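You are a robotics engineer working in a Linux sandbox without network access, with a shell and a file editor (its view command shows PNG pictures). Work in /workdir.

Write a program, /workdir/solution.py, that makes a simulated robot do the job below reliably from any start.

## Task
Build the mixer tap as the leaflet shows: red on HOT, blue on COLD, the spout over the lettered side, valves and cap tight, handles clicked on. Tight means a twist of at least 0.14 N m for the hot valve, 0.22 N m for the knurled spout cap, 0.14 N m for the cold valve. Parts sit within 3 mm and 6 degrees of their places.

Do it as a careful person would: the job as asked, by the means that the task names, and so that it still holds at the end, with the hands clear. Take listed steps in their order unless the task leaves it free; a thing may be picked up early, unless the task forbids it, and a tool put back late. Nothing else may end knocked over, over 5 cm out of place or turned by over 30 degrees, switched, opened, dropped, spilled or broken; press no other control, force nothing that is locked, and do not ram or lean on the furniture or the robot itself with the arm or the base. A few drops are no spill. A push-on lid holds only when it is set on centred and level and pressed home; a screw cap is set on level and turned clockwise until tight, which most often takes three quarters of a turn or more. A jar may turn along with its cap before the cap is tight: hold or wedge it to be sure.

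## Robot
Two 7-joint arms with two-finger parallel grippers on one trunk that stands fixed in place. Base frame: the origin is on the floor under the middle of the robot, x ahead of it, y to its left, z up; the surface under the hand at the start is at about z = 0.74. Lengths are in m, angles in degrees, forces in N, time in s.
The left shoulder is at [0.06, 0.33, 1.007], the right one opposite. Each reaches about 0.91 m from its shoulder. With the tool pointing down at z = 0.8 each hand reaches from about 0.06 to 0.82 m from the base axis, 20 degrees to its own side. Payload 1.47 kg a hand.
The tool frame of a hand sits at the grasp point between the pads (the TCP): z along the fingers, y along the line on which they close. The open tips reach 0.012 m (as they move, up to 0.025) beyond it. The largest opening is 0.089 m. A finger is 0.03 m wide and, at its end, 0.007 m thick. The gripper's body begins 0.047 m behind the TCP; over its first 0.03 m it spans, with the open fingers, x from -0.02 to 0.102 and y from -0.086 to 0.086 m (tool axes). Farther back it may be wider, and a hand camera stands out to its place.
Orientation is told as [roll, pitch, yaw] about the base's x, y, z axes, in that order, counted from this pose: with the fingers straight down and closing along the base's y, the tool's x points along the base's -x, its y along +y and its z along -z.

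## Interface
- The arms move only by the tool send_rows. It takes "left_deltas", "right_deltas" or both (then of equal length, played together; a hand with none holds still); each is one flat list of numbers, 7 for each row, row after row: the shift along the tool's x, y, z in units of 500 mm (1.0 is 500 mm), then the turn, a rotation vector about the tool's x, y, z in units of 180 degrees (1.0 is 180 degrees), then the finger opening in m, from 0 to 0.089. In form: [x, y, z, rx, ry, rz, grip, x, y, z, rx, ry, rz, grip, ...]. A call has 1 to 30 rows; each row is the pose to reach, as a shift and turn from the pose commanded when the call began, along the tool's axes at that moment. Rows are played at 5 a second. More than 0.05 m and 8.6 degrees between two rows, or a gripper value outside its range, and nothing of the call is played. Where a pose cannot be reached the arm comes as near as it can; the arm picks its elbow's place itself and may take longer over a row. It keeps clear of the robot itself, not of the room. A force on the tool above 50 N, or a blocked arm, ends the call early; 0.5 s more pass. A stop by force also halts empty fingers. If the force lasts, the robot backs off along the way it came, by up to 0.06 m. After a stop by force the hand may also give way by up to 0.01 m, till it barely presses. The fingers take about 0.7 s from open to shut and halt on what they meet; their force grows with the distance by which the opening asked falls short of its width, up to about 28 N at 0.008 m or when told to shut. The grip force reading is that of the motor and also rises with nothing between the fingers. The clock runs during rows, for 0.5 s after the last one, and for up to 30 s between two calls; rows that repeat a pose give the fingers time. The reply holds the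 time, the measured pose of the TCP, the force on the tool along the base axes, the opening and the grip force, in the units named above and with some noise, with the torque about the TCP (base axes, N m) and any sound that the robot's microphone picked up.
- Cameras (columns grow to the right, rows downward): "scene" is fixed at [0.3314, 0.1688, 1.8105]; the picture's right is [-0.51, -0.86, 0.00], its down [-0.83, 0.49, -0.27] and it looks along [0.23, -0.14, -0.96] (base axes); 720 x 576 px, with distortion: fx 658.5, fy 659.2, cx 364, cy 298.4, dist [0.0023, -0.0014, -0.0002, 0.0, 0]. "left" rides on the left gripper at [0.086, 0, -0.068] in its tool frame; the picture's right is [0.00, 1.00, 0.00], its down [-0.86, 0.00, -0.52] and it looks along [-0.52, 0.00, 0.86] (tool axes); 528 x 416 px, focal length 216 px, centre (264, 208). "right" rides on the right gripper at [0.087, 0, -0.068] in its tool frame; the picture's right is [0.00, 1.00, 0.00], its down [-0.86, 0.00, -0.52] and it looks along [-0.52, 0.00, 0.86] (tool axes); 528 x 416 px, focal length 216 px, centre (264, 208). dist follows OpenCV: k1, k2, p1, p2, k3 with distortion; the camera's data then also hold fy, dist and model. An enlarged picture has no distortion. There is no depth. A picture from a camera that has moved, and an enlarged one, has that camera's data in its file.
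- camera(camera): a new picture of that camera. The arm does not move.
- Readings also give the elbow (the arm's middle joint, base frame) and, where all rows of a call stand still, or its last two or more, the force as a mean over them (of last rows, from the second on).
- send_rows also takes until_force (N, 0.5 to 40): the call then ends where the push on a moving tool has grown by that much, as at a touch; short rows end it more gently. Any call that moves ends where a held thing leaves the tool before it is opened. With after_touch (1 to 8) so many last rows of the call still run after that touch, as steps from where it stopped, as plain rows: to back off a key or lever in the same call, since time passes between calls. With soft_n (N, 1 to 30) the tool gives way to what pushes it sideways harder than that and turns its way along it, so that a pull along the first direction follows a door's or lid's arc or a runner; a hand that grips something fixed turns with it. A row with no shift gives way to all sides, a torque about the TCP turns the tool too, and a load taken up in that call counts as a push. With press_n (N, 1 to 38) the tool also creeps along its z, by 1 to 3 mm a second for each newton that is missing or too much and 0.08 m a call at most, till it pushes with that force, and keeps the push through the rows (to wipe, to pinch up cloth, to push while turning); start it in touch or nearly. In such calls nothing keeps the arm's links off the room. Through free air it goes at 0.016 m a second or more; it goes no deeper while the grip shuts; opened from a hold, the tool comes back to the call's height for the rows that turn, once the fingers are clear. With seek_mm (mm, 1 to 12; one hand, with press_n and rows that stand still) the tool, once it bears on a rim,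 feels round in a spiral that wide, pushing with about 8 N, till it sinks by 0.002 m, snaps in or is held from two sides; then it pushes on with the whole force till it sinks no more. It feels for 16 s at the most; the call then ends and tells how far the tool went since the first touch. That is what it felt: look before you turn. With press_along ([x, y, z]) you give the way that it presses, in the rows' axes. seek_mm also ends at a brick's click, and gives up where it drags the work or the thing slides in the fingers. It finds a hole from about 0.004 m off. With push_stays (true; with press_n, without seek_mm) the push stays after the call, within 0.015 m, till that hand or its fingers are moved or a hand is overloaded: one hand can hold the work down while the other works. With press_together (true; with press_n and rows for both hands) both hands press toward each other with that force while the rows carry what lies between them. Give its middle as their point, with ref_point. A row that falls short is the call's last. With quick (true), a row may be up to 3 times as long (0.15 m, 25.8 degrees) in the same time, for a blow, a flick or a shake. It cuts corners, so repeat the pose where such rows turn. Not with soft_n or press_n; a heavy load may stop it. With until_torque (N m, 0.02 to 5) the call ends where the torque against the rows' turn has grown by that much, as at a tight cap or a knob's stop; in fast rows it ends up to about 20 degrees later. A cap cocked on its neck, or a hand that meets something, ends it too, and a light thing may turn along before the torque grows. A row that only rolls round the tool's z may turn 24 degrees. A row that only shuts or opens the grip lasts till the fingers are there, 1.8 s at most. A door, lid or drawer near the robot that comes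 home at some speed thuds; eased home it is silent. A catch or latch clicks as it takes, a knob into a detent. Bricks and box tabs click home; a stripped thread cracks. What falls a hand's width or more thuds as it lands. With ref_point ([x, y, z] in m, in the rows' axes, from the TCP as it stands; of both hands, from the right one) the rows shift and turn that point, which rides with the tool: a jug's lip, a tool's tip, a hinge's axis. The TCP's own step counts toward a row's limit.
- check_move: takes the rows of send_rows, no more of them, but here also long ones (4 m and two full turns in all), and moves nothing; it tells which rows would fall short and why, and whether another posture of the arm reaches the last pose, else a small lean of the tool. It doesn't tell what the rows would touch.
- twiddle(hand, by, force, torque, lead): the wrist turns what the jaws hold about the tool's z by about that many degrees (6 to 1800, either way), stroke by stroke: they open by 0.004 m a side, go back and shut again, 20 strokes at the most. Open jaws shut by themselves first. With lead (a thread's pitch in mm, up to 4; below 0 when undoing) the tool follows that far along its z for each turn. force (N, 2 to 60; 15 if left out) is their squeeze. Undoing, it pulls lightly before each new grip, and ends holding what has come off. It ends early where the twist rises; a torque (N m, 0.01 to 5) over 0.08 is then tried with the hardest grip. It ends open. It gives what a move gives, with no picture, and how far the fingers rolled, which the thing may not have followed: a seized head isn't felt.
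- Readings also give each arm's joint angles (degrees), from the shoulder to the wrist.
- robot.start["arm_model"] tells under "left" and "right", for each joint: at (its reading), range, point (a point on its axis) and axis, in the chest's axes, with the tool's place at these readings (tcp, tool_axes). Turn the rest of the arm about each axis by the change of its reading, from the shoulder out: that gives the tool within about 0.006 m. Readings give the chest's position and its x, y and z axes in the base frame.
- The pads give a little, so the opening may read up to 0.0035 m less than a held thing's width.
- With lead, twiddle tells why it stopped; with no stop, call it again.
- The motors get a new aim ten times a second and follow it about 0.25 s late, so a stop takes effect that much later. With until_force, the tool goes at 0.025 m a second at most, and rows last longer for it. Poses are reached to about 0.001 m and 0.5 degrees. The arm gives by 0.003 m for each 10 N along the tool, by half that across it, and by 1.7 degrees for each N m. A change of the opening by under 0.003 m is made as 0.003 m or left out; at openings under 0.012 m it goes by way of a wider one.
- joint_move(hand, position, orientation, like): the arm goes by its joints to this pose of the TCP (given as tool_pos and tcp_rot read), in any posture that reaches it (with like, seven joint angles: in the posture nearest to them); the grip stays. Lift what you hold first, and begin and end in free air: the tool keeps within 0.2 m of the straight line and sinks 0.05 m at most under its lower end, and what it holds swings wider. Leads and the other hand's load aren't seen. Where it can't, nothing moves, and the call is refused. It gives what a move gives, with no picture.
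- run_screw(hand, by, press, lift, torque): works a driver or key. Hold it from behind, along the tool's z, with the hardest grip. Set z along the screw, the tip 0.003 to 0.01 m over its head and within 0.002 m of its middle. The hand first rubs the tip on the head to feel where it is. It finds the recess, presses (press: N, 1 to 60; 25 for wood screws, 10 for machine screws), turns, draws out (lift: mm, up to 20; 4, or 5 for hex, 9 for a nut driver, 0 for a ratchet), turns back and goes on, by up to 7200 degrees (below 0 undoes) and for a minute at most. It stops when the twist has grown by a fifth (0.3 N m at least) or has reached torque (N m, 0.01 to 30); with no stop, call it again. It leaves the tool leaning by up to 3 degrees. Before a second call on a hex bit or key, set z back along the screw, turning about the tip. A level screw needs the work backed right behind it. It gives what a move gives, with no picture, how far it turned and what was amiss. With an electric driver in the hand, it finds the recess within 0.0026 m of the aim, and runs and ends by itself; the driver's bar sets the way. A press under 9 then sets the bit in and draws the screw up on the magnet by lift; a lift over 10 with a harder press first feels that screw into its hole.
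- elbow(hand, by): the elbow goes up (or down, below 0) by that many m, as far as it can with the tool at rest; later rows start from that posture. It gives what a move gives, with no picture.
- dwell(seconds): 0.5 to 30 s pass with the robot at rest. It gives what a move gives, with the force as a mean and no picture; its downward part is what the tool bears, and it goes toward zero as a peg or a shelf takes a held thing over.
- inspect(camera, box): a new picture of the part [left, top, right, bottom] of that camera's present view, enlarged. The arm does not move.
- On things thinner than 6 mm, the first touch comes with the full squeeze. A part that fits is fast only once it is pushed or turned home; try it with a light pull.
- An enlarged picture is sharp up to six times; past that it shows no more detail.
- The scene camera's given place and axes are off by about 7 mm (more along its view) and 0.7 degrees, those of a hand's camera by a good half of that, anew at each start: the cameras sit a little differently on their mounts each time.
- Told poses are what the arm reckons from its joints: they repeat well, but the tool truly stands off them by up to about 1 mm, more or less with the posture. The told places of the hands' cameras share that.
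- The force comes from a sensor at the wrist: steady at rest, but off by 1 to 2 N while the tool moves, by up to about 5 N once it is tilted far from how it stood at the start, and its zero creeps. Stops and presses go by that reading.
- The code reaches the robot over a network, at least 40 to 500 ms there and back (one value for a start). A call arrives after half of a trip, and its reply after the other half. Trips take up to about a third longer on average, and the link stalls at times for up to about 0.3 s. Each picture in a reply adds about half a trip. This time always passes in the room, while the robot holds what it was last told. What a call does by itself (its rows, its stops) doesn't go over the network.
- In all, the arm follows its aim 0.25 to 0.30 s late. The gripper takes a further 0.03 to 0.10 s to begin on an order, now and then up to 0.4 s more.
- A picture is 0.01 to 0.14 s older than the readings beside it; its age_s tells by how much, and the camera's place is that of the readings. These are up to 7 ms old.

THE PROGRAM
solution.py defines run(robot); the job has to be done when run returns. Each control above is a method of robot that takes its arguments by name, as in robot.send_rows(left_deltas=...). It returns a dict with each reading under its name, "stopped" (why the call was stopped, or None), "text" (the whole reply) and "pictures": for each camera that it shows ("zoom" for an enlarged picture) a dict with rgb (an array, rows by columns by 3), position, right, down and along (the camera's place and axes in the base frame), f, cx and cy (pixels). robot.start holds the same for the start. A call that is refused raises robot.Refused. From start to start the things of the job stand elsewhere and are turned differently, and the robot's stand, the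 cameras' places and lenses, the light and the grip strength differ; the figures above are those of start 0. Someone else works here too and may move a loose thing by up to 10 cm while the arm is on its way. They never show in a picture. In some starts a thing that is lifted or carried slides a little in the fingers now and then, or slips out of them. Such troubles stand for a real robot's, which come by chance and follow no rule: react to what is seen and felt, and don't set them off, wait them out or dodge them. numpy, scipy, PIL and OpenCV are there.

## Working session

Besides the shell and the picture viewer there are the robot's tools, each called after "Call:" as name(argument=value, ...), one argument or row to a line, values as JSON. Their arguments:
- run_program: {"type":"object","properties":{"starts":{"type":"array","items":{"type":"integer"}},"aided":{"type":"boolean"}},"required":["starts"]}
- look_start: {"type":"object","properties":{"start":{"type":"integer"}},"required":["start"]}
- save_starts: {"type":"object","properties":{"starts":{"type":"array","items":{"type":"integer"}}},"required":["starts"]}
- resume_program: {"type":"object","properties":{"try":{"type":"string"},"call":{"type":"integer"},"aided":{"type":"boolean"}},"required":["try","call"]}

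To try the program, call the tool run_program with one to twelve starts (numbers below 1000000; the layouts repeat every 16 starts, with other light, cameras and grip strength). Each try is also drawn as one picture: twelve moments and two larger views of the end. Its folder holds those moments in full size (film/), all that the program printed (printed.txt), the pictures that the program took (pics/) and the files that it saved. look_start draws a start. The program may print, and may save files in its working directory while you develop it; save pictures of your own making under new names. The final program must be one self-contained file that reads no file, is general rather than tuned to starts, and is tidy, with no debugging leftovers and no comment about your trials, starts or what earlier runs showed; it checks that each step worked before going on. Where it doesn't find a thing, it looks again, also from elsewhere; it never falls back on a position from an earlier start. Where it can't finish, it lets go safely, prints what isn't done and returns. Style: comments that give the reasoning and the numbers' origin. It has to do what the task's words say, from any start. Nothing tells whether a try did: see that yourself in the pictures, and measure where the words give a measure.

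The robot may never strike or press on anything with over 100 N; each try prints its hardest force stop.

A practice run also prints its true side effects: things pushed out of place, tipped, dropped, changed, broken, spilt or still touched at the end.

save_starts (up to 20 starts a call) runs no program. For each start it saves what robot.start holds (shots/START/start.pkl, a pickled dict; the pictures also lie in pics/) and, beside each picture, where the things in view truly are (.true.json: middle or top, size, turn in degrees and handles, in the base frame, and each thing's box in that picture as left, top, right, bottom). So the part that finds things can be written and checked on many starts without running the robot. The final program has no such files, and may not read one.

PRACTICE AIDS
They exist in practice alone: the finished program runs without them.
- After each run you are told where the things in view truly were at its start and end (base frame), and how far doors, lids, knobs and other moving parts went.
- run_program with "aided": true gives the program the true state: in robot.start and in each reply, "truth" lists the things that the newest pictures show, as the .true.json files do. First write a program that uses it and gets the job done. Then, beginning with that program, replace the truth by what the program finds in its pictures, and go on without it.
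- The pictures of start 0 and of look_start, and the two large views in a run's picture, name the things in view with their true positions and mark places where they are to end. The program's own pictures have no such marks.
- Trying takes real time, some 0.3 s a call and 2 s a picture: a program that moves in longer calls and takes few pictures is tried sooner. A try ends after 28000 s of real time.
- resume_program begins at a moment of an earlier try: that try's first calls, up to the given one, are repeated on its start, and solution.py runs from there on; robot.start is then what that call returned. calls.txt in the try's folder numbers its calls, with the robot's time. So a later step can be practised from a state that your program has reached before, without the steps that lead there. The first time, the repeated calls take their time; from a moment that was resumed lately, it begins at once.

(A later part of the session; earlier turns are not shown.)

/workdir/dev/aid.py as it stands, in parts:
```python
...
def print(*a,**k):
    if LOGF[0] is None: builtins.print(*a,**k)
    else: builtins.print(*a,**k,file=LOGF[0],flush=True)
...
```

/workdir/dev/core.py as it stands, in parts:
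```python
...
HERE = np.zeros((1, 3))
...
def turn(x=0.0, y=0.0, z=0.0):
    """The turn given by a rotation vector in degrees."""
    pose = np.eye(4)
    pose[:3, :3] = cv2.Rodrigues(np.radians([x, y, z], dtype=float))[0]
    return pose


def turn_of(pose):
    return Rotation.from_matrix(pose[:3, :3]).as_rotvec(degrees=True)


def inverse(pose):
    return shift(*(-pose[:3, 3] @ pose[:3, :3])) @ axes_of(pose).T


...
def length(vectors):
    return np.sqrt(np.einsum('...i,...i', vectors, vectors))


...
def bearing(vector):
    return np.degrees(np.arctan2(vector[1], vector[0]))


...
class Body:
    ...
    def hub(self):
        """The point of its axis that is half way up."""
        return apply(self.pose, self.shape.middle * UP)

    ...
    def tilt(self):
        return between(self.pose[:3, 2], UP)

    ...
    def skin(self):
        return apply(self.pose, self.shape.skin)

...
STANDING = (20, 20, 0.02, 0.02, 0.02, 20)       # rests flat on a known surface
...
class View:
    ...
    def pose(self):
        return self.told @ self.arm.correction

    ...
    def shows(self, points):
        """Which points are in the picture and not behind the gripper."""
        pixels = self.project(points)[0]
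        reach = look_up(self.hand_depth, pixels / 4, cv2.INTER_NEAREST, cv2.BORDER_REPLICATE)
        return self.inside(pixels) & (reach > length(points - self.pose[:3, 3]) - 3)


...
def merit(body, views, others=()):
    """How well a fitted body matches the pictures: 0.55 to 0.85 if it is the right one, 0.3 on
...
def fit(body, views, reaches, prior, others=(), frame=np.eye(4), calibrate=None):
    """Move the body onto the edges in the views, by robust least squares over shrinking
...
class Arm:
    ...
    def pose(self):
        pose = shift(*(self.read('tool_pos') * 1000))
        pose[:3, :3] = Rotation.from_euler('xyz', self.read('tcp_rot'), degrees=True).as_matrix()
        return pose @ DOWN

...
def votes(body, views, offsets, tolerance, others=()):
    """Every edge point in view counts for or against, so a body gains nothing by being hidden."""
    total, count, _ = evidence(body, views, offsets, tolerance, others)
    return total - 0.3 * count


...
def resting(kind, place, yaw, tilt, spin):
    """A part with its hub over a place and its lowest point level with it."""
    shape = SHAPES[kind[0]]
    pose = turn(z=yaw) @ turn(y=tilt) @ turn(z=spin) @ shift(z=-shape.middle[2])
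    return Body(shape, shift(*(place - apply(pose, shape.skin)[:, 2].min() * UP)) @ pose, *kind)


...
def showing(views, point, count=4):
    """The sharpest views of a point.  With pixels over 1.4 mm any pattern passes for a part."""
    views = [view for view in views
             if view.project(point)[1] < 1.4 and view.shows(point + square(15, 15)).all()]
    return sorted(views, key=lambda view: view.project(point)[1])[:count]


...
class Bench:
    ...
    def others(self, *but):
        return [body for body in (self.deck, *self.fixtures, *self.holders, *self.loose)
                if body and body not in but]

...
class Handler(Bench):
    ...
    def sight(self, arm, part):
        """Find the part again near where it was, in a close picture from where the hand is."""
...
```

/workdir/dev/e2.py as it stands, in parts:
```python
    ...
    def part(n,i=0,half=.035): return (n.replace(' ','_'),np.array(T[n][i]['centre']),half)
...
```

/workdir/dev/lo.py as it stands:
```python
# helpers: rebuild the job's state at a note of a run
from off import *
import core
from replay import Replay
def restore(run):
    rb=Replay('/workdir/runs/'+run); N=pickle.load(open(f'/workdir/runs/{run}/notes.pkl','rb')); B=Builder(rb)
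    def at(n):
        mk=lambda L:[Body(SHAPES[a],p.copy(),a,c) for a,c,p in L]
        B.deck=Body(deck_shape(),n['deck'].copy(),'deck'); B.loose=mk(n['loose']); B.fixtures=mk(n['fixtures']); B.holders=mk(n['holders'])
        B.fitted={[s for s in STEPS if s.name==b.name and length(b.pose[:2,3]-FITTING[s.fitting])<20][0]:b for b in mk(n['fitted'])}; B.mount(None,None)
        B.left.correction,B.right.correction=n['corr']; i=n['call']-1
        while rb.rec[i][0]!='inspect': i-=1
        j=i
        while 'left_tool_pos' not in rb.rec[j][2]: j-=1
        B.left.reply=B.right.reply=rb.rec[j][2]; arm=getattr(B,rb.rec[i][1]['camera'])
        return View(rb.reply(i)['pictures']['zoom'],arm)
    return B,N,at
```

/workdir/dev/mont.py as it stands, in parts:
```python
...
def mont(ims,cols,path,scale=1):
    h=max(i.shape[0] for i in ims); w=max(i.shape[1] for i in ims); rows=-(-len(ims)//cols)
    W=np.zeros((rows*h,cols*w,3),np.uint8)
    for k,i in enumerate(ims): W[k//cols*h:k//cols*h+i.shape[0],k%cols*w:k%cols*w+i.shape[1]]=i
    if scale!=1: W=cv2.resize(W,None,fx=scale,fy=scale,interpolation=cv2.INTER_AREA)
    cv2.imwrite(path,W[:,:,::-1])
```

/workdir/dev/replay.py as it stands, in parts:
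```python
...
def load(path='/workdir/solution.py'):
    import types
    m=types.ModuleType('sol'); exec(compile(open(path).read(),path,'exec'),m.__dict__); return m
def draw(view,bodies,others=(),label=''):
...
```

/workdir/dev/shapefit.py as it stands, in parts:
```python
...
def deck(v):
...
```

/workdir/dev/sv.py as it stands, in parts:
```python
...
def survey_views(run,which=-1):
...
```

```bash
cd /workdir; grep -E "^DROP|^examine|^FAILED|^shoved|^find_on|^(red|blue|base|shr|gl|sp|cap|Look|Draw|Not|The).*\.$" runs/020_start*/log.txt | cut -c10-200; grep -h UNDO runs/019_start6[69]/log.txt | cut -c1-600 | head; cat dev/x5.py
```

```text
start80/log.txt:shroud on COLD: the shroud is not where it was.
start80/log.txt:find_on False
start80/log.txt:examine #323 shroud [277.0, 77.0, 758.0] True [279.0, 77.0, 758.0] 0 [0.71, 0.71, 0.71] 13s
start80/log.txt:shroud on COLD: the deck is not where it was.
start80/log.txt:examine #386 shroud [279.0, 77.0, 758.0] True [279.0, 77.0, 759.0] 0 [0.69, 0.7, 0.7] 13s
start80/log.txt:find_on True
start80/log.txt:The tap is built.
start81/log.txt:find_on True
start81/log.txt:The tap is built.
start82/log.txt:find_on True
start82/log.txt:The tap is built.
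start83/log.txt:blue valve on COLD: the valve cannot be taken from above.
start83/log.txt:find_on False
start83/log.txt:examine #266 valve [491.0, 100.0, 753.0] True [491.0, 100.0, 753.0] 89 [0.67, 0.67, 0.67] 31s
start83/log.txt:shroud on HOT: the left arm stopped in row 4 (left hand): the held thing left the tool; the commanded pose is now the measured one.
start83/log.txt:find_on False
start83/log.txt:examine #400 shroud [506.0, -240.0, 762.0] True [506.0, -241.0, 762.0] 0 [0.74, 0.74, 0.74] 15s
start83/log.txt:examine #408 shroud [512.0, 578.0, 762.0] True [511.0, 577.0, 763.0] 0 [0.69, 0.7, 0.7] 14s
start83/log.txt:find_on True
start83/log.txt:The tap is built.
start84/log.txt:blue handle on COLD: the right arm stopped in row 3 (right hand): the held thing left the tool; the commanded pose is now the measured one.
start84/log.txt:find_on False
start84/log.txt:examine #399 handle [724.0, -19.0, 758.0] True [725.0, -20.0, 758.0] 0 [0.79, 0.79, 0.79] 46s
start84/log.txt:spout on the post: the fingers met something beside the spout.
start84/log.txt:find_on False
start84/log.txt:examine #516 spout [749.0, -164.0, 777.0] True [749.0, -165.0, 777.0] 0 [0.65, 0.65, 0.65] 68s
start84/log.txt:find_on True
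start84/log.txt:The tap is built.
start85/log.txt:find_on True
start85/log.txt:The tap is built.
start86/log.txt:find_on True
start86/log.txt:The tap is built.
start87/log.txt:base ring on COLD: the left arm stopped in row 4 (left hand): the held thing left the tool; the commanded pose is now the measured one.
start87/log.txt:find_on False
start87/log.txt:examine #144 base ring [582.0, -20.0, 750.0] True [580.0, -20.0, 750.0] 0 [0.81, 0.81, 0.81] 19s
start87/log.txt:base ring on COLD: the left arm stopped in row 3 (left hand): the held thing left the tool; the commanded pose is now the measured one.
start87/log.txt:examine #206 base ring [581.0, -17.0, 750.0] True [580.0, -17.0, 750.0] 0 [0.79, 0.79, 0.79] 19s
start87/log.txt:shroud on HOT: the left arm stopped in row 4 (left hand): the held thing left the tool; the commanded pose is now the measured one.
start87/log.txt:find_on False
start87/log.txt:examine #418 shroud [580.0, -191.0, 762.0] True [580.0, -191.0, 762.0] 0 [0.75, 0.75, 0.75] 14s
start87/log.txt:examine #426 shroud [378.0, 434.0, 758.0] True [364.0, 419.0, 761.0] 88 [0.58, 0.58, 0.58] 14s
start87/log.txt:examine #442 shroud [410.0, 1.0, 760.0] True [416.0, 2.0, 760.0] 90 [0.61, 0.61, 0.62] 15s
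start87/log.txt:find_on True
start87/log.txt:The tap is built.
UNDO 1:-41 3:-41 5:-23 7:-34 9:-34 11:-24 13:-13 15:-21 17:-7 19:-22 22:-12 23:-24 25:-35 27:-21 29:-30 31:-37 33:-41 35:-37 37:-30 39:-34 41:-26 43:-32 45:-17 47:-9 50:-22 49:36 46:23 44:36 42:30 40:24 38:26 36:15 34:10 32:26 30:20 28:25 27:22 25:36 23:32 21:23 19:28 17:44 15:38 12:25 10:29 8:24 6:11 4:6 2:24 -0:11 -2:15 -4:18 -5:49 -7:52 -9:56 -11:49 -14:44
UNDO 2:-31 4:-15 6:-22 8:1 10:-14 12:-16 14:-35 15:-40 18:-30 20:-14 22:-15 24:-2 26:-1 28:-6 30:-3 32:-2 34:-3 36:-4 38:1 40:3 42:0 44:1 46:4 48:-3 50:-3 48:1 46:2 44:2 42:2 40:-2 38:3 36:4 34:-2 32:-2 30:0 28:2 26:3 24:5 22:14 20:13 18:15 17:40 15:30 13:49 11:38 9:51 7:42 5:43 3:25 1:43 -1:21 -3:33 -5:4 -8:10 -10:9 -12:-1 -14:13
_go=go
def go(robot):
    jobs=[]; init=Builder.__init__
    def keep(s,r): init(s,r); jobs.append(s)
    Builder.__init__=keep
    _go(robot)
    job=jobs[0]; builtins.print(len(job.fitted),'fitted')
    if len(job.fitted)<11: return
    arm=job.left
    job.mount(CAP,None); part=Body(SHAPES['cap'],job.site('post',95),'cap'); job.loose.append(part)
    low,high=job.yaws_at(CAP,part,99.5,48)
    tool=tool_pose(job.site('post',99.5+tip_reach(38))[:3,3],(low+high)/2-20)
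    arm.grip=52.; job.travel(arm,shift(z=45)@tool); arm.feel(shift(z=40)@tool,tool); arm.send([tool]*3)
    zero=arm.read('torque')[2]; arm.set_grip(SHUT); y0=yaw_and_lean(arm.pose)[0]; out='UNDO'
    for by in [-2]*25+[2]*32:
        arm.send([arm.pose@turn(z=by/2)@shift(z=by/480)]+[arm.pose@turn(z=by)@shift(z=by/240)]*3)
        out+=f" {wrapped(yaw_and_lean(arm.pose)[0]-y0):.0f}:{(arm.read('torque')[2]-zero)*100:.0f}"
    print(out); job.let_go(arm)
```

```bash
cd /workdir; awk '/==== shroud on COLD/,/==== red handle/' runs/020_start80/log.txt | grep -vE "^#|^survey" | cut -c1-200; echo; awk '/==== blue valve/,/==== shroud on HOT/' runs/020_start83/log.txt | grep -vE "^#|^survey" | cut -c1-170
```

```text
==== shroud on COLD #255 t=545.1
plan left shroud None 0 0.0 
plan left shroud None 0 0.0 
plan right shroud None 0 0.92 (41, 7.0, [-0.0, -0.0], [370.0, 50.0])
   sight #259 shroud t[-1.15, 0.17, 0.0] r[-0.0, -0.0, -0.0] 0.69  
   in_hand #264 shroud t[0.49, 0.05, 0.49] r[0.0, -0.2, -0.0] 0.65  
plan left shroud None 0 0.64 (41, 7.0, [0.0, 0.0], [684.0, 89.0])
   sight #271 shroud t[0.0, 0.0, 0.0] r[0.0, 0.0, 0.0] 0.03 FAIL 
shroud on COLD: the shroud is not where it was.
   see_deck #275 deck t[0.16, -0.95, 0.0] r[0.0, -0.0, 0.1] 0.71  
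   look_on #275 shroud t[0.0, 0.0, 0.0] r[0.0, 0.0, 0.0] 0.21 FAIL 
find_on False
examine #323 shroud [277.0, 77.0, 758.0] True [279.0, 77.0, 758.0] 0 [0.71, 0.71, 0.71] 13s
plan left shroud None 0 0.39 (41, 7.0, [-0.0, 0.0], [684.0, 83.0])
   sight #327 shroud t[0.07, 0.85, 0.0] r[-0.0, -0.0, -0.0] 0.73  
   in_hand #332 shroud t[0.72, -0.4, 0.18] r[-0.4, -1.0, 0.3] 0.64  
   see_deck #332 deck t[0.0, 0.0, 0.0] r[0.0, 0.0, 0.0] 0.23 FAIL 
shroud on COLD: the deck is not where it was.
examine #386 shroud [279.0, 77.0, 758.0] True [279.0, 77.0, 759.0] 0 [0.69, 0.7, 0.7] 13s
plan left shroud None 0 0.39 (41, 7.0, [0.0, -0.0], [684.0, 89.0])
   sight #390 shroud t[-0.54, -0.23, -0.0] r[0.0, -0.0, -0.0] 0.71  
   in_hand #395 shroud t[-1.06, 0.48, -0.27] r[0.3, 0.1, 0.0] 0.6  
   see_deck #395 deck t[0.27, -0.13, 0.0] r[0.0, 0.0, 0.0] 0.63  
   see_deck #400 deck t[-0.05, -0.5, -0.0] r[0.0, 0.0, 0.2] 0.71  
   look_on #400 shroud t[-0.03, -0.62, -1.44] r[0.5, 0.3, -0.9] 0.63  => t[0.31, 0.35, -0.7] r[0.5, -0.0, -76.2]
==== red handle on HOT #400 t=878.9

==== blue valve on COLD #171 t=348.8
plan left valve blue 0 0.0 
plan right valve blue 0 0.0 
plan left valve blue 0 0.82 (30, 7.0, [3.0, -1.0], [477.0, 75.0])
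plan right valve blue 0 0.5 (30, 7.0, [3.0, -1.0], [350.0, -19.0])
   sight #173 valve t[-1.21, -0.48, 2.12] r[-0.1, -0.0, -0.9] 0.74  
   in_hand #178 valve t[-0.37, -0.82, -0.21] r[0.6, 0.8, -0.1] 0.64  
plan left valve blue 0 0.0 
plan right valve blue 0 0.0 
plan left valve blue 0 0.97 (30, 7.0, [13.0, -7.0], [477.0, 75.0])
plan right valve blue 0 0.99 (30, 7.0, [0.0, 0.0], [477.0, 75.0])
   sight #185 valve t[2.7, -0.12, 0.43] r[1.5, 2.8, -0.9] 0.68  
   in_hand #190 valve t[-1.83, -0.51, -0.77] r[-1.0, -2.9, 0.7] 0.67  
plan left valve blue 0 0.0 
plan right valve blue 0 0.0 
plan left valve blue 0 0.96 (30, 7.0, [13.0, -7.0], [348.0, -68.0])
plan right valve blue 0 1.0 (30, 7.0, [0.0, 0.0], [477.0, 75.0])
   sight #195 valve t[2.3, -0.78, 0.84] r[1.8, 2.5, 0.1] 0.68  
   in_hand #200 valve t[-0.42, 0.39, -0.66] r[-1.7, -2.5, -0.1] 0.66  
plan left valve blue 0 0.0 
plan right valve blue 0 0.0 
plan left valve blue 0 0.96 (30, 7.0, [13.0, -7.0], [477.0, 75.0])
plan right valve blue 0 1.0 (30, 7.0, [0.0, 0.0], [477.0, 75.0])
   sight #205 valve t[2.34, -1.15, 0.7] r[2.1, 2.3, 0.2] 0.68  
   in_hand #210 valve t[-0.66, 0.26, -0.68] r[-1.7, -2.5, -0.0] 0.66  
blue valve on COLD: the valve cannot be taken from above.
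   see_deck #219 deck t[0.16, 1.16, -0.0] r[0.0, 0.0, 0.0] 0.7  
   look_on #219 valve t[0.0, -0.0, -0.0] r[0.0, 0.0, 0.0] 0.19 FAIL 
find_on False
examine #266 valve [491.0, 100.0, 753.0] True [491.0, 100.0, 753.0] 89 [0.67, 0.67, 0.67] 31s
plan left valve blue 0 0.0 
plan right valve blue 0 0.0 
plan left valve blue 0 0.97 (30, 7.0, [13.0, -8.0], [350.0, -19.0])
plan right valve blue 0 0.98 (30, 7.0, [-0.0, -1.0], [475.0, 27.0])
   sight #270 valve t[1.12, 0.59, 0.08] r[1.9, 3.4, 0.7] 0.7  
   in_hand #275 valve t[-0.84, 0.82, -0.34] r[-1.5, -2.4, -0.3] 0.62  
plan left valve blue 0 0.38 (30, 7.0, [-38.0, 25.0], [370.0, -100.0])
plan right valve blue 0 0.54 (30, 7.0, [-20.0, 13.0], [490.0, 100.0])
   sight #280 valve t[1.86, -0.83, -0.25] r[0.5, -0.2, 0.1] 0.71  
   in_hand #285 valve t[2.1, -1.66, 1.82] r[1.7, 3.9, 0.5] 0.56  
plan left valve blue 0 0.98 (26, 7.0, [0.0, 0.0], [546.0, 207.0])
   sight #292 valve t[-1.43, -0.28, -0.0] r[0.0, 0.0, -0.7] 0.78  
   in_hand #297 valve t[0.04, -0.03, -0.21] r[-0.4, 0.7, -0.1] 0.63  
   see_deck #297 deck t[-0.38, 0.48, -0.0] r[0.0, 0.0, -0.1] 0.64  
   see_deck #302 deck t[-0.1, 0.18, -0.0] r[0.0, 0.0, -0.1] 0.59  
   look_on #302 valve t[-0.36, -0.02, -0.23] r[0.0, 1.0, -0.1] 0.77  => t[-0.41, -0.02, 3.88] r[-0.0, 0.9, 15.2]
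   see_deck #342 deck t[-0.01, -0.49, -0.0] r[-0.0, 0.0, -0.0] 0.61  
   look_on #342 valve t[0.03, -0.57, -4.03] r[-0.1, -0.7, 7.1] 0.79  => t[0.05, -0.02, -0.15] r[-0.0, 0.2, 22.3]
==== shroud on HOT #342 t=741.0
```

```bash
cd /workdir; awk '/==== spout/,/==== cap/' runs/020_start84/log.txt | cut -c1-260 | head -30; cat dev/sn.py
```

```text
==== spout on the post #456 t=940.1
plan left spout None 0 0.0 
plan left spout None 0 0.0 
plan right spout None 0 0.38 (18, 7.0, [-0.0, 0.0], [489.0, 136.0])
   sight #460 spout t[1.41, 5.29, -0.0] r[0.0, -0.0, 6.0] 0.6  
#461 {'until_force': 5.0} t=953.0 p=[744.1, -146.1, 811.5] r=[0.5, -0.1, -98.6] F=[-0.4, -0.1, -1.3] T=[0.02, -0.06, -0.01] w=31.6 gf=0.0 stopped in row 7 (right hand): the force on the tool changed
spout on the post: the fingers met something beside the spout.
   see_deck #468 deck t[0.21, 0.5, -0.0] r[0.0, 0.0, -0.0] 0.73  
   look_on #468 spout t[0.0, -0.0, -0.0] r[0.0, 0.0, 0.0] 0.26 FAIL 
find_on False
survey #508 leaf[874,237,871] tray[703,511,747] tray[703,-112,747] peg[750,-227,755] coll[629,-106,749] coll[629,507,749] cap[723,597,755] spou[750,-110,777]
examine #516 spout [749.0, -164.0, 777.0] True [749.0, -165.0, 777.0] 0 [0.65, 0.65, 0.65] 68s
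plan left spout None 0 0.0 
plan left spout None 0 0.0 
plan right spout None 0 0.23 (18, 7.0, [0.0, -0.0], [489.0, 136.0])
   sight #518 spout t[0.68, -0.19, 0.0] r[0.0, -0.0, -0.2] 0.68  
#519 {'until_force': 5.0} t=1107.1 p=[749.3, -148.2, 781.2] r=[0.1, 0.1, -90.8] F=[-0.2, 0.0, -0.8] T=[0.0, -0.03, -0.02] w=32.1 gf=0.0 
#520 grip 0 t=1108.4 p=[749.3, -147.7, 781.6] r=[0.7, 0.1, -90.8] F=[-1.7, 0.0, 1.2] T=[0.02, -0.02, -0.01] w=17.5 gf=28.0 
   in_hand #523 spout t[0.47, -0.1, 0.57] r[-0.1, -0.3, 0.2] 0.68  
#524 {'until_force': 3} t=1115.5 p=[490.9, 94.5, 773.4] r=[0.6, 11.3, -88.6] F=[-0.3, -0.3, -2.5] T=[0.06, -0.06, -0.03] w=17.5 gf=27.5 stopped in row 6 (right hand): the force on the tool changed
plan left spout None 0 0.64 (18, 7.0, [11.0, 0.0], [643.0, 164.0])
   sight #530 spout t[0.44, -1.94, -1.34] r[2.8, -0.1, -0.4] 0.61  
#531 {'until_force': 5.0} t=1129.8 p=[488.8, 93.8, 770.5] r=[2.3, 11.2, -88.6] F=[-0.5, -0.3, 0.6] T=[0.04, -0.06, -0.01] w=31.6 gf=0.0 
#532 grip 0 t=1131.3 p=[488.8, 93.8, 770.7] r=[2.3, 11.2, -88.6] F=[-0.2, -0.2, 1.0] T=[0.07, -0.05, 0.01] w=17.5 gf=28.4 
   in_hand #536 spout t[-0.52, 0.19, 1.17] r[-0.1, 0.1, -1.1] 0.66  
   see_deck #536 deck t[0.03, 0.3, -0.0] r[0.0, -0.0, -0.0] 0.65  
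#537 {'until_force': 5.0} t=1146.9 p=[661.2, 197.1, 824.7] r=[-0.3, 0.1, 61.1] F=[-0.7, 0.0, -1.5] T=[0.0, -0.07, 0.01] w=17.5 gf=28.3 stopped in row 18 (left hand): the force on the tool changed
   see_deck #542 deck t[-0.11, -0.3, -0.0] r[0.0, 0.0, 0.0] 0.71  
   look_on #542 spout t[-0.35, 0.47, -1.94] r[0.0, 1.8, 0.7] 0.74  => t[0.29, 0.65, -0.22] r[1.6, 1.6, -88.1]
==== cap on the post #542 t=1154.5
# sn.py RUN call.. RUN call.. : draw the fitted results of the notes at these calls
from lo import *
ims=[]
for a in sys.argv[1:]:
    if not a.isdigit(): B,N,at=restore(a); continue
    ns=[n for n in N if n['call']==int(a) and n['what']!='survey']; v=at(ns[-1])
    bs=[B.deck.at(n['after']) if n['name']=='deck' else Body(SHAPES[n['name']],n['after'],n['name']) for n in ns]
    im=draw(v,bs,bs); cv2.putText(im,f"#{a} "+' '.join(n['what']+n['ok'] for n in ns),(4,18),0,.6,(255,255,0),2); ims.append(im)
mont(ims,min(3,len(ims)),'/workdir/pics/a.png')
```

```bash
cd /workdir/dev; grep -E "^survey" ../runs/020_start84/log.txt | grep -oE "^survey #[0-9]+|spou[^ ]*"; python3 sn.py 020_start80 332 395 020_start84 460 518 020_start87 426 442
```

```text
survey #74
spou[750,-111,777]
survey #391
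spou[750,-110,777]
survey #508
spou[750,-110,777]Traceback (most recent call last):
  File "/workdir/dev/sn.py", line 8, in <module>
    im=draw(v,bs,bs); cv2.putText(im,f"#{a} "+' '.join(n['what']+n['ok'] for n in ns),(4,18),0,.6,(255,255,0),2); ims.append(im)
                                              ~~~~~~~~^^^^^^^^^^^^^^^^^^^^^^^^^^^^^^^
  File "/workdir/dev/sn.py", line 8, in <genexpr>
    im=draw(v,bs,bs); cv2.putText(im,f"#{a} "+' '.join(n['what']+n['ok'] for n in ns),(4,18),0,.6,(255,255,0),2); ims.append(im)
                                                       ~~~~~~~~~^~~~~~~~
TypeError: can only concatenate str (not "numpy.bool") to str
```

View /workdir/pics/a.png

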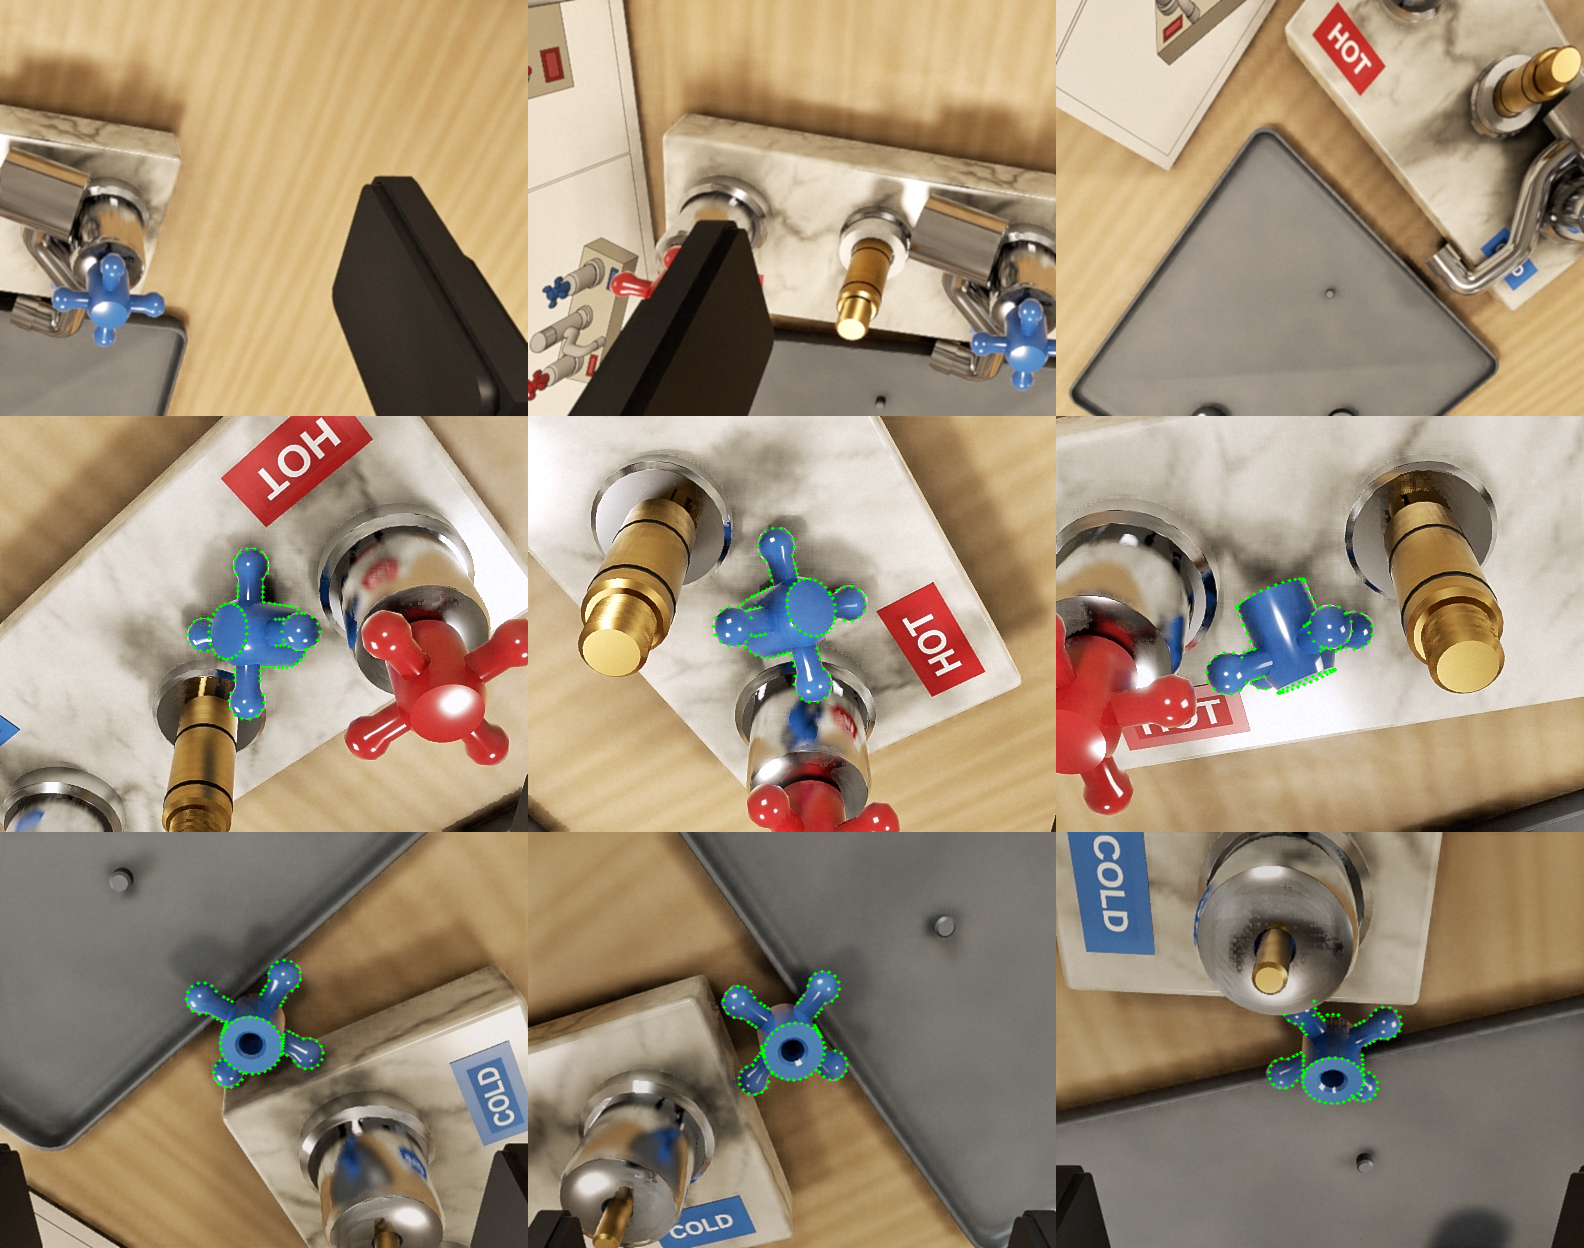

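```bash
cd /workdir/dev; sed -i "s/n\['what'\]+n\['ok'\]/n['what']+str(n['ok'])/" sn.py; python3 sn.py 020_start80 332 395 020_start84 460 518 020_start87 426 442
```

```text
(no output)
```

View /workdir/pics/a.png

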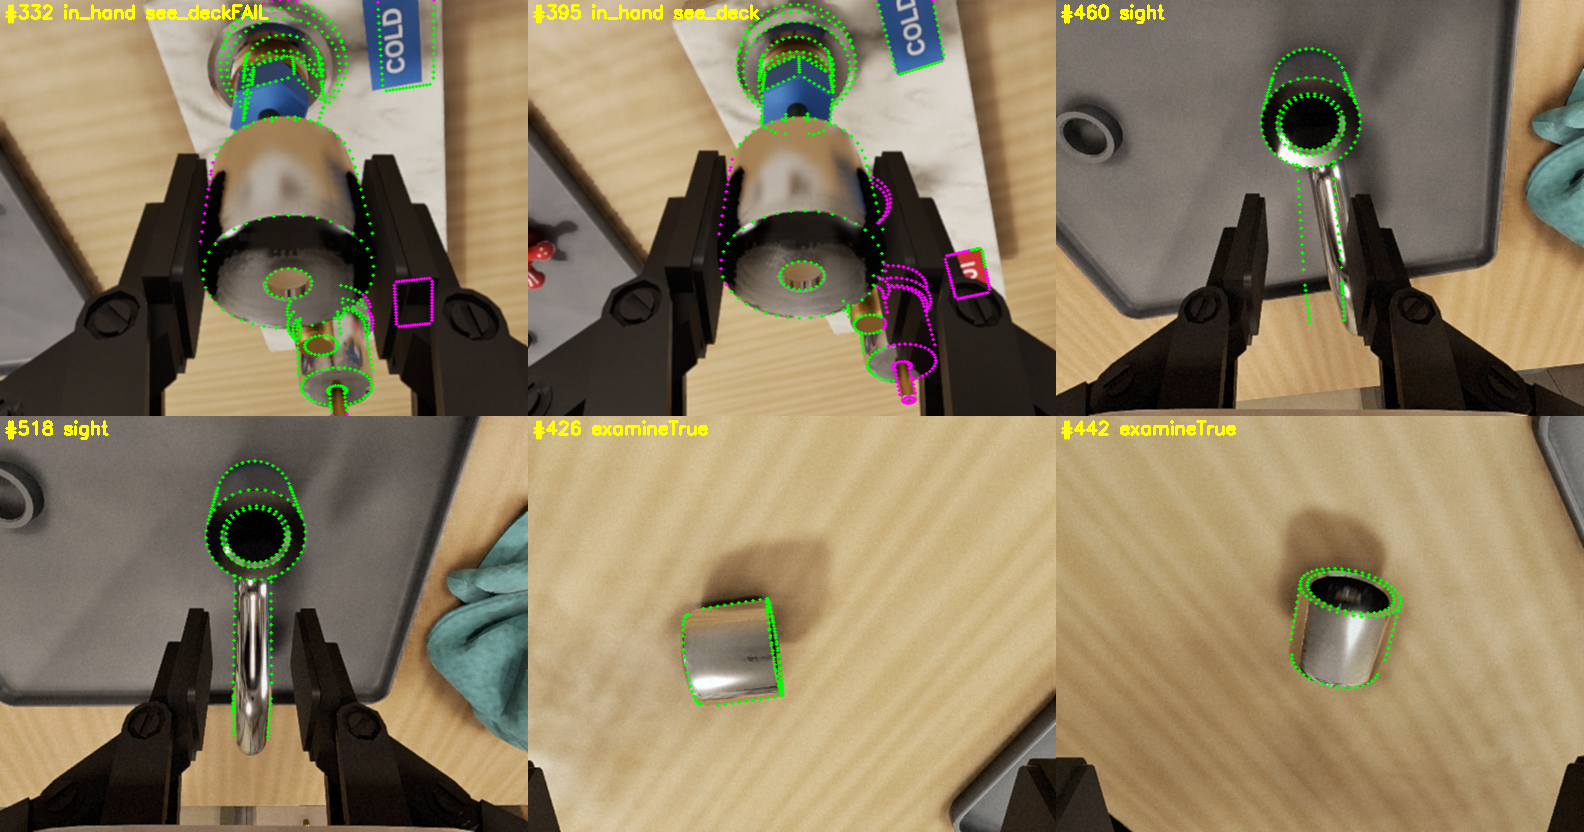

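```bash
cd /workdir/dev; cat > t16.py <<'EOF'
# spout sights again, with a wider doubt and a start that is off
from lo import *
import glob,os,core
rng=np.random.default_rng(0); sp=core.spun
for run in sorted(os.path.basename(r) for r in glob.glob('/workdir/runs/0[12]*')):
    if run<'016' or not os.path.exists(f'/workdir/runs/{run}/notes.pkl'): continue
    N=pickle.load(open(f'/workdir/runs/{run}/notes.pkl','rb'))
    if not any(n['what']=='sight' and n['name']=='spout' for n in N): continue
    B,N,at=restore(run); out=run[4:]
    for n in N:
        if n['what']!='sight' or n['name']!='spout': continue
        v=at(n); part=B.loose[n['index']]; v.arm.view=lambda *a:v; out+=' |'
        for off in (0,rng.uniform(-14,14)):
            part.pose=n['before']@turn(z=off); core.spun=lambda b,d=20:sp(b,d)
            try: B.sight(v.arm,part); d=inverse(n['after'])@part.pose; out+=f' {length(d[:3,3]):.1f}/{turn_of(d)[2]:.0f}'
            except Trouble: out+=' F'
    print(out,end='; ',flush=True)
EOF
time python3 t16.py
```

```text
start11 | 0.0/0 0.0/0 | 0.0/0 0.1/-0; start14 | 0.0/0 0.0/0 | 0.0/0 0.0/0; start5 | 0.0/0 0.0/0 | 0.0/0 0.0/-0; start8 | 0.0/0 0.0/0 | 0.2/-0 0.2/-0; start32 | 0.0/0 0.0/0 | 0.0/0 0.7/1; start33 | 0.0/0 0.0/0 | 0.2/-10 0.2/-9; start35 | 0.0/0 0.0/-0 | 0.0/0 0.0/-0; start38 | 0.0/0 0.0/0 | 0.0/0 0.1/1; start42 | 0.0/0 0.0/0 | 0.0/0 0.0/-0; start44 | 0.0/0 0.0/-0 | 0.0/0 0.1/-0; start45 | 0.0/0 0.0/-0 | 0.0/0 0.0/-0; start47 | 0.0/0 0.0/0 | 0.0/0 0.1/-0; start66 | 0.0/0 0.0/-0 | 0.0/0 0.1/0; start67 | 0.0/0 0.0/0 | 0.0/0 0.0/-0 | 0.0/0 1.8/-2 | F F; start69 | 0.0/0 0.0/0 | 0.0/0 0.0/0; start80 | 0.0/0 0.0/0 | 0.0/0 0.1/0; start81 | 0.0/0 0.0/0 | 0.0/0 0.1/-10; start82 | 0.0/0 0.0/-0 | 0.0/0 0.2/-2; start83 | 0.0/0 0.0/0 | 0.0/0 0.0/0; start84 | 0.0/9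 0.0/9 | 0.0/0 0.0/-0 | 0.0/0 0.4/0; start85 | 0.0/0 0.0/-0 | 0.0/0 0.3/-1; start86 | 0.0/0 0.0/-0 | 0.0/0 0.3/-10; start87 | 0.0/0 0.0/-0 | 0.0/0 0.1/0; 
real	0m40.900s
user	0m40.502s
sys	0m0.312s
```

```bash
cd /workdir/dev; cat > t17.py <<'EOF'
from lo import *
import glob,os,core
for run in sorted(os.path.basename(r) for r in glob.glob('/workdir/runs/0[12]*')):
    if run<'016' or not os.path.exists(f'/workdir/runs/{run}/notes.pkl'): continue
    N=pickle.load(open(f'/workdir/runs/{run}/notes.pkl','rb'))
    if not any(n['what']=='sight' and n['name']=='spout' for n in N): continue
    B,N,at=restore(run); out=run[9:]
    for n in N:
        if n['what']!='sight' or n['name']!='spout' or n['ok']: continue
        v=at(n); part=B.loose[n['index']]; v.arm.view=lambda *a:v; out+=' |'
        for off in (-13,0,13):
            part.pose=n['before']@turn(z=off)
            try: B.sight(v.arm,part); d=inverse(n['after'])@part.pose; out+=f' {turn_of(d)[2]:.0f}:{merit(part,[v],B.others(part))*100:.0f}'
            except Trouble: out+=' F'
    print(out,flush=True)
EOF
time python3 t17.py
```

```text
11 | -9:65 0:70 10:69 | -9:62 0:62 10:64
14 | -9:68 0:68 10:66 | -10:67 0:67 10:69
5 | -9:70 0:73 10:72 | -9:63 0:65 7:63
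8 | -9:62 0:68 10:66 | -11:64 -0:60 9:62
32 | -9:64 0:65 10:64 | -9:65 0:64 12:65
33 | -9:60 0:63 10:61 | -9:63 0:62 9:64
35 | -9:65 0:69 7:64 | -7:71 0:73 11:71
38 | -10:68 0:70 10:66 | -6:58 0:53 11:53
42 | -9:65 0:67 10:65 | -9:64 0:65 9:64
44 | -9:69 0:73 9:70 | -9:62 0:64 9:62
45 | -9:68 0:73 10:69 | -7:64 0:68 9:66
47 | -9:63 0:66 10:64 | -6:60 0:65 10:63
66 | -8:64 0:68 10:65 | -10:60 0:63 5:64
67 | -10:67 0:69 9:66 | -7:60 0:63 11:59 | F 0:36 6:37
69 | -9:64 0:69 11:68 | -8:67 0:67 10:65
80 | -9:63 0:64 10:62 | -11:62 0:64 11:60
81 | -9:68 0:70 10:68 | -10:64 0:66 9:67
82 | -9:66 0:72 10:71 | -10:66 0:66 7:68
83 | -9:65 0:69 11:67 | -7:65 0:63 12:62
84 | -27:66 0:60 9:72 | -10:65 0:68 10:66 | -7:59 0:61 11:58
85 | -10:64 0:69 11:65 | -11:63 0:63 8:66
86 | -9:70 0:71 10:69 | -10:60 0:61 10:63
87 | -9:66 0:69 10:66 | -9:62 0:60 9:63
real	0m28.056s
user	0m28.022s
sys	0m0.204s
```

```bash
cd /workdir/dev; cat > t18.py <<'EOF'
from sv import *
for which in (1,2):
    B,V,ns=survey_views('020_start84',which); sp=[b for b in B.loose if b.name=='spout'][0]; print(sp.hub.round(),bearing(sp.pose[:3,0]).round(1),sp.tilt.round())
    near=showing(V,sp.hub); o=[B.deck,B.fixtures[0]]; print([V.index(v) for v in near],[v.shows(sp.skin()).mean().round(2) for v in near])
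    for yaw in (-120,-105,-97,-90,-83,-75):
        b=resting(sp.kind,np.r_[sp.hub[:2],744],yaw,0,0); b=fit(b,near,(3,2,1.5,1.2),STANDING,o); print(yaw,bearing(b.pose[:3,0]).round(1),round(merit(b,near,o),2),votes(b,near,HERE,2.5,o).round(),end=' | ')
    print()
    if which==1: mont([draw(v,[sp],[]) for v in near],2,'/workdir/pics/a.png')
B,V,ns=survey_views('020_start80',1); print(ns[0]['deck'][:3,3],[ (n['deck'][:3,3].round(1),bearing(n['deck'][:3,0]).round(1)) for n in ns])
near=showing(V,B.deck.middle); print([V.index(v) for v in near],merit(B.deck,near),merit(B.deck.at(ns[0]['deck']),near), merit(B.deck.at(ns[2]['deck']),near))
EOF
time python3 t18.py
```

```text
[ 750. -110.  777.] -104.4 0.0
[4, 0] [np.float64(1.0), np.float64(1.0)]
-120 -121.1 0.45 [67.] | -105 -104.5 0.5 [89.] | -97 -97.2 0.48 [58.] | -90 -89.7 0.58 [110.] | -83 -82.7 0.51 [88.] | -75 -75.6 0.51 [80.] | 
[ 750. -110.  777.] -91.0 0.0
[4, 0] [np.float64(1.0), np.float64(1.0)]
-120 -119.2 0.45 [68.] | -105 -105.5 0.49 [92.] | -97 -96.3 0.49 [69.] | -90 -90.8 0.56 [113.] | -83 -83.1 0.51 [90.] | -75 -76.0 0.49 [77.] | 
[595.05770547  81.14007662 739.99732767] [(array([595.1,  81.1, 740. ]), np.float64(-4.9)), (array([594.9,  78.5, 740. ]), np.float64(-6.8)), (array([594.9,  81.5, 740. ]), np.float64(-5.0))]
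[24, 28, 23, 21] 0.421012658587103 0.6631057208537705 0.655660423398013
real	0m7.708s
user	0m7.737s
sys	0m0.150s
```

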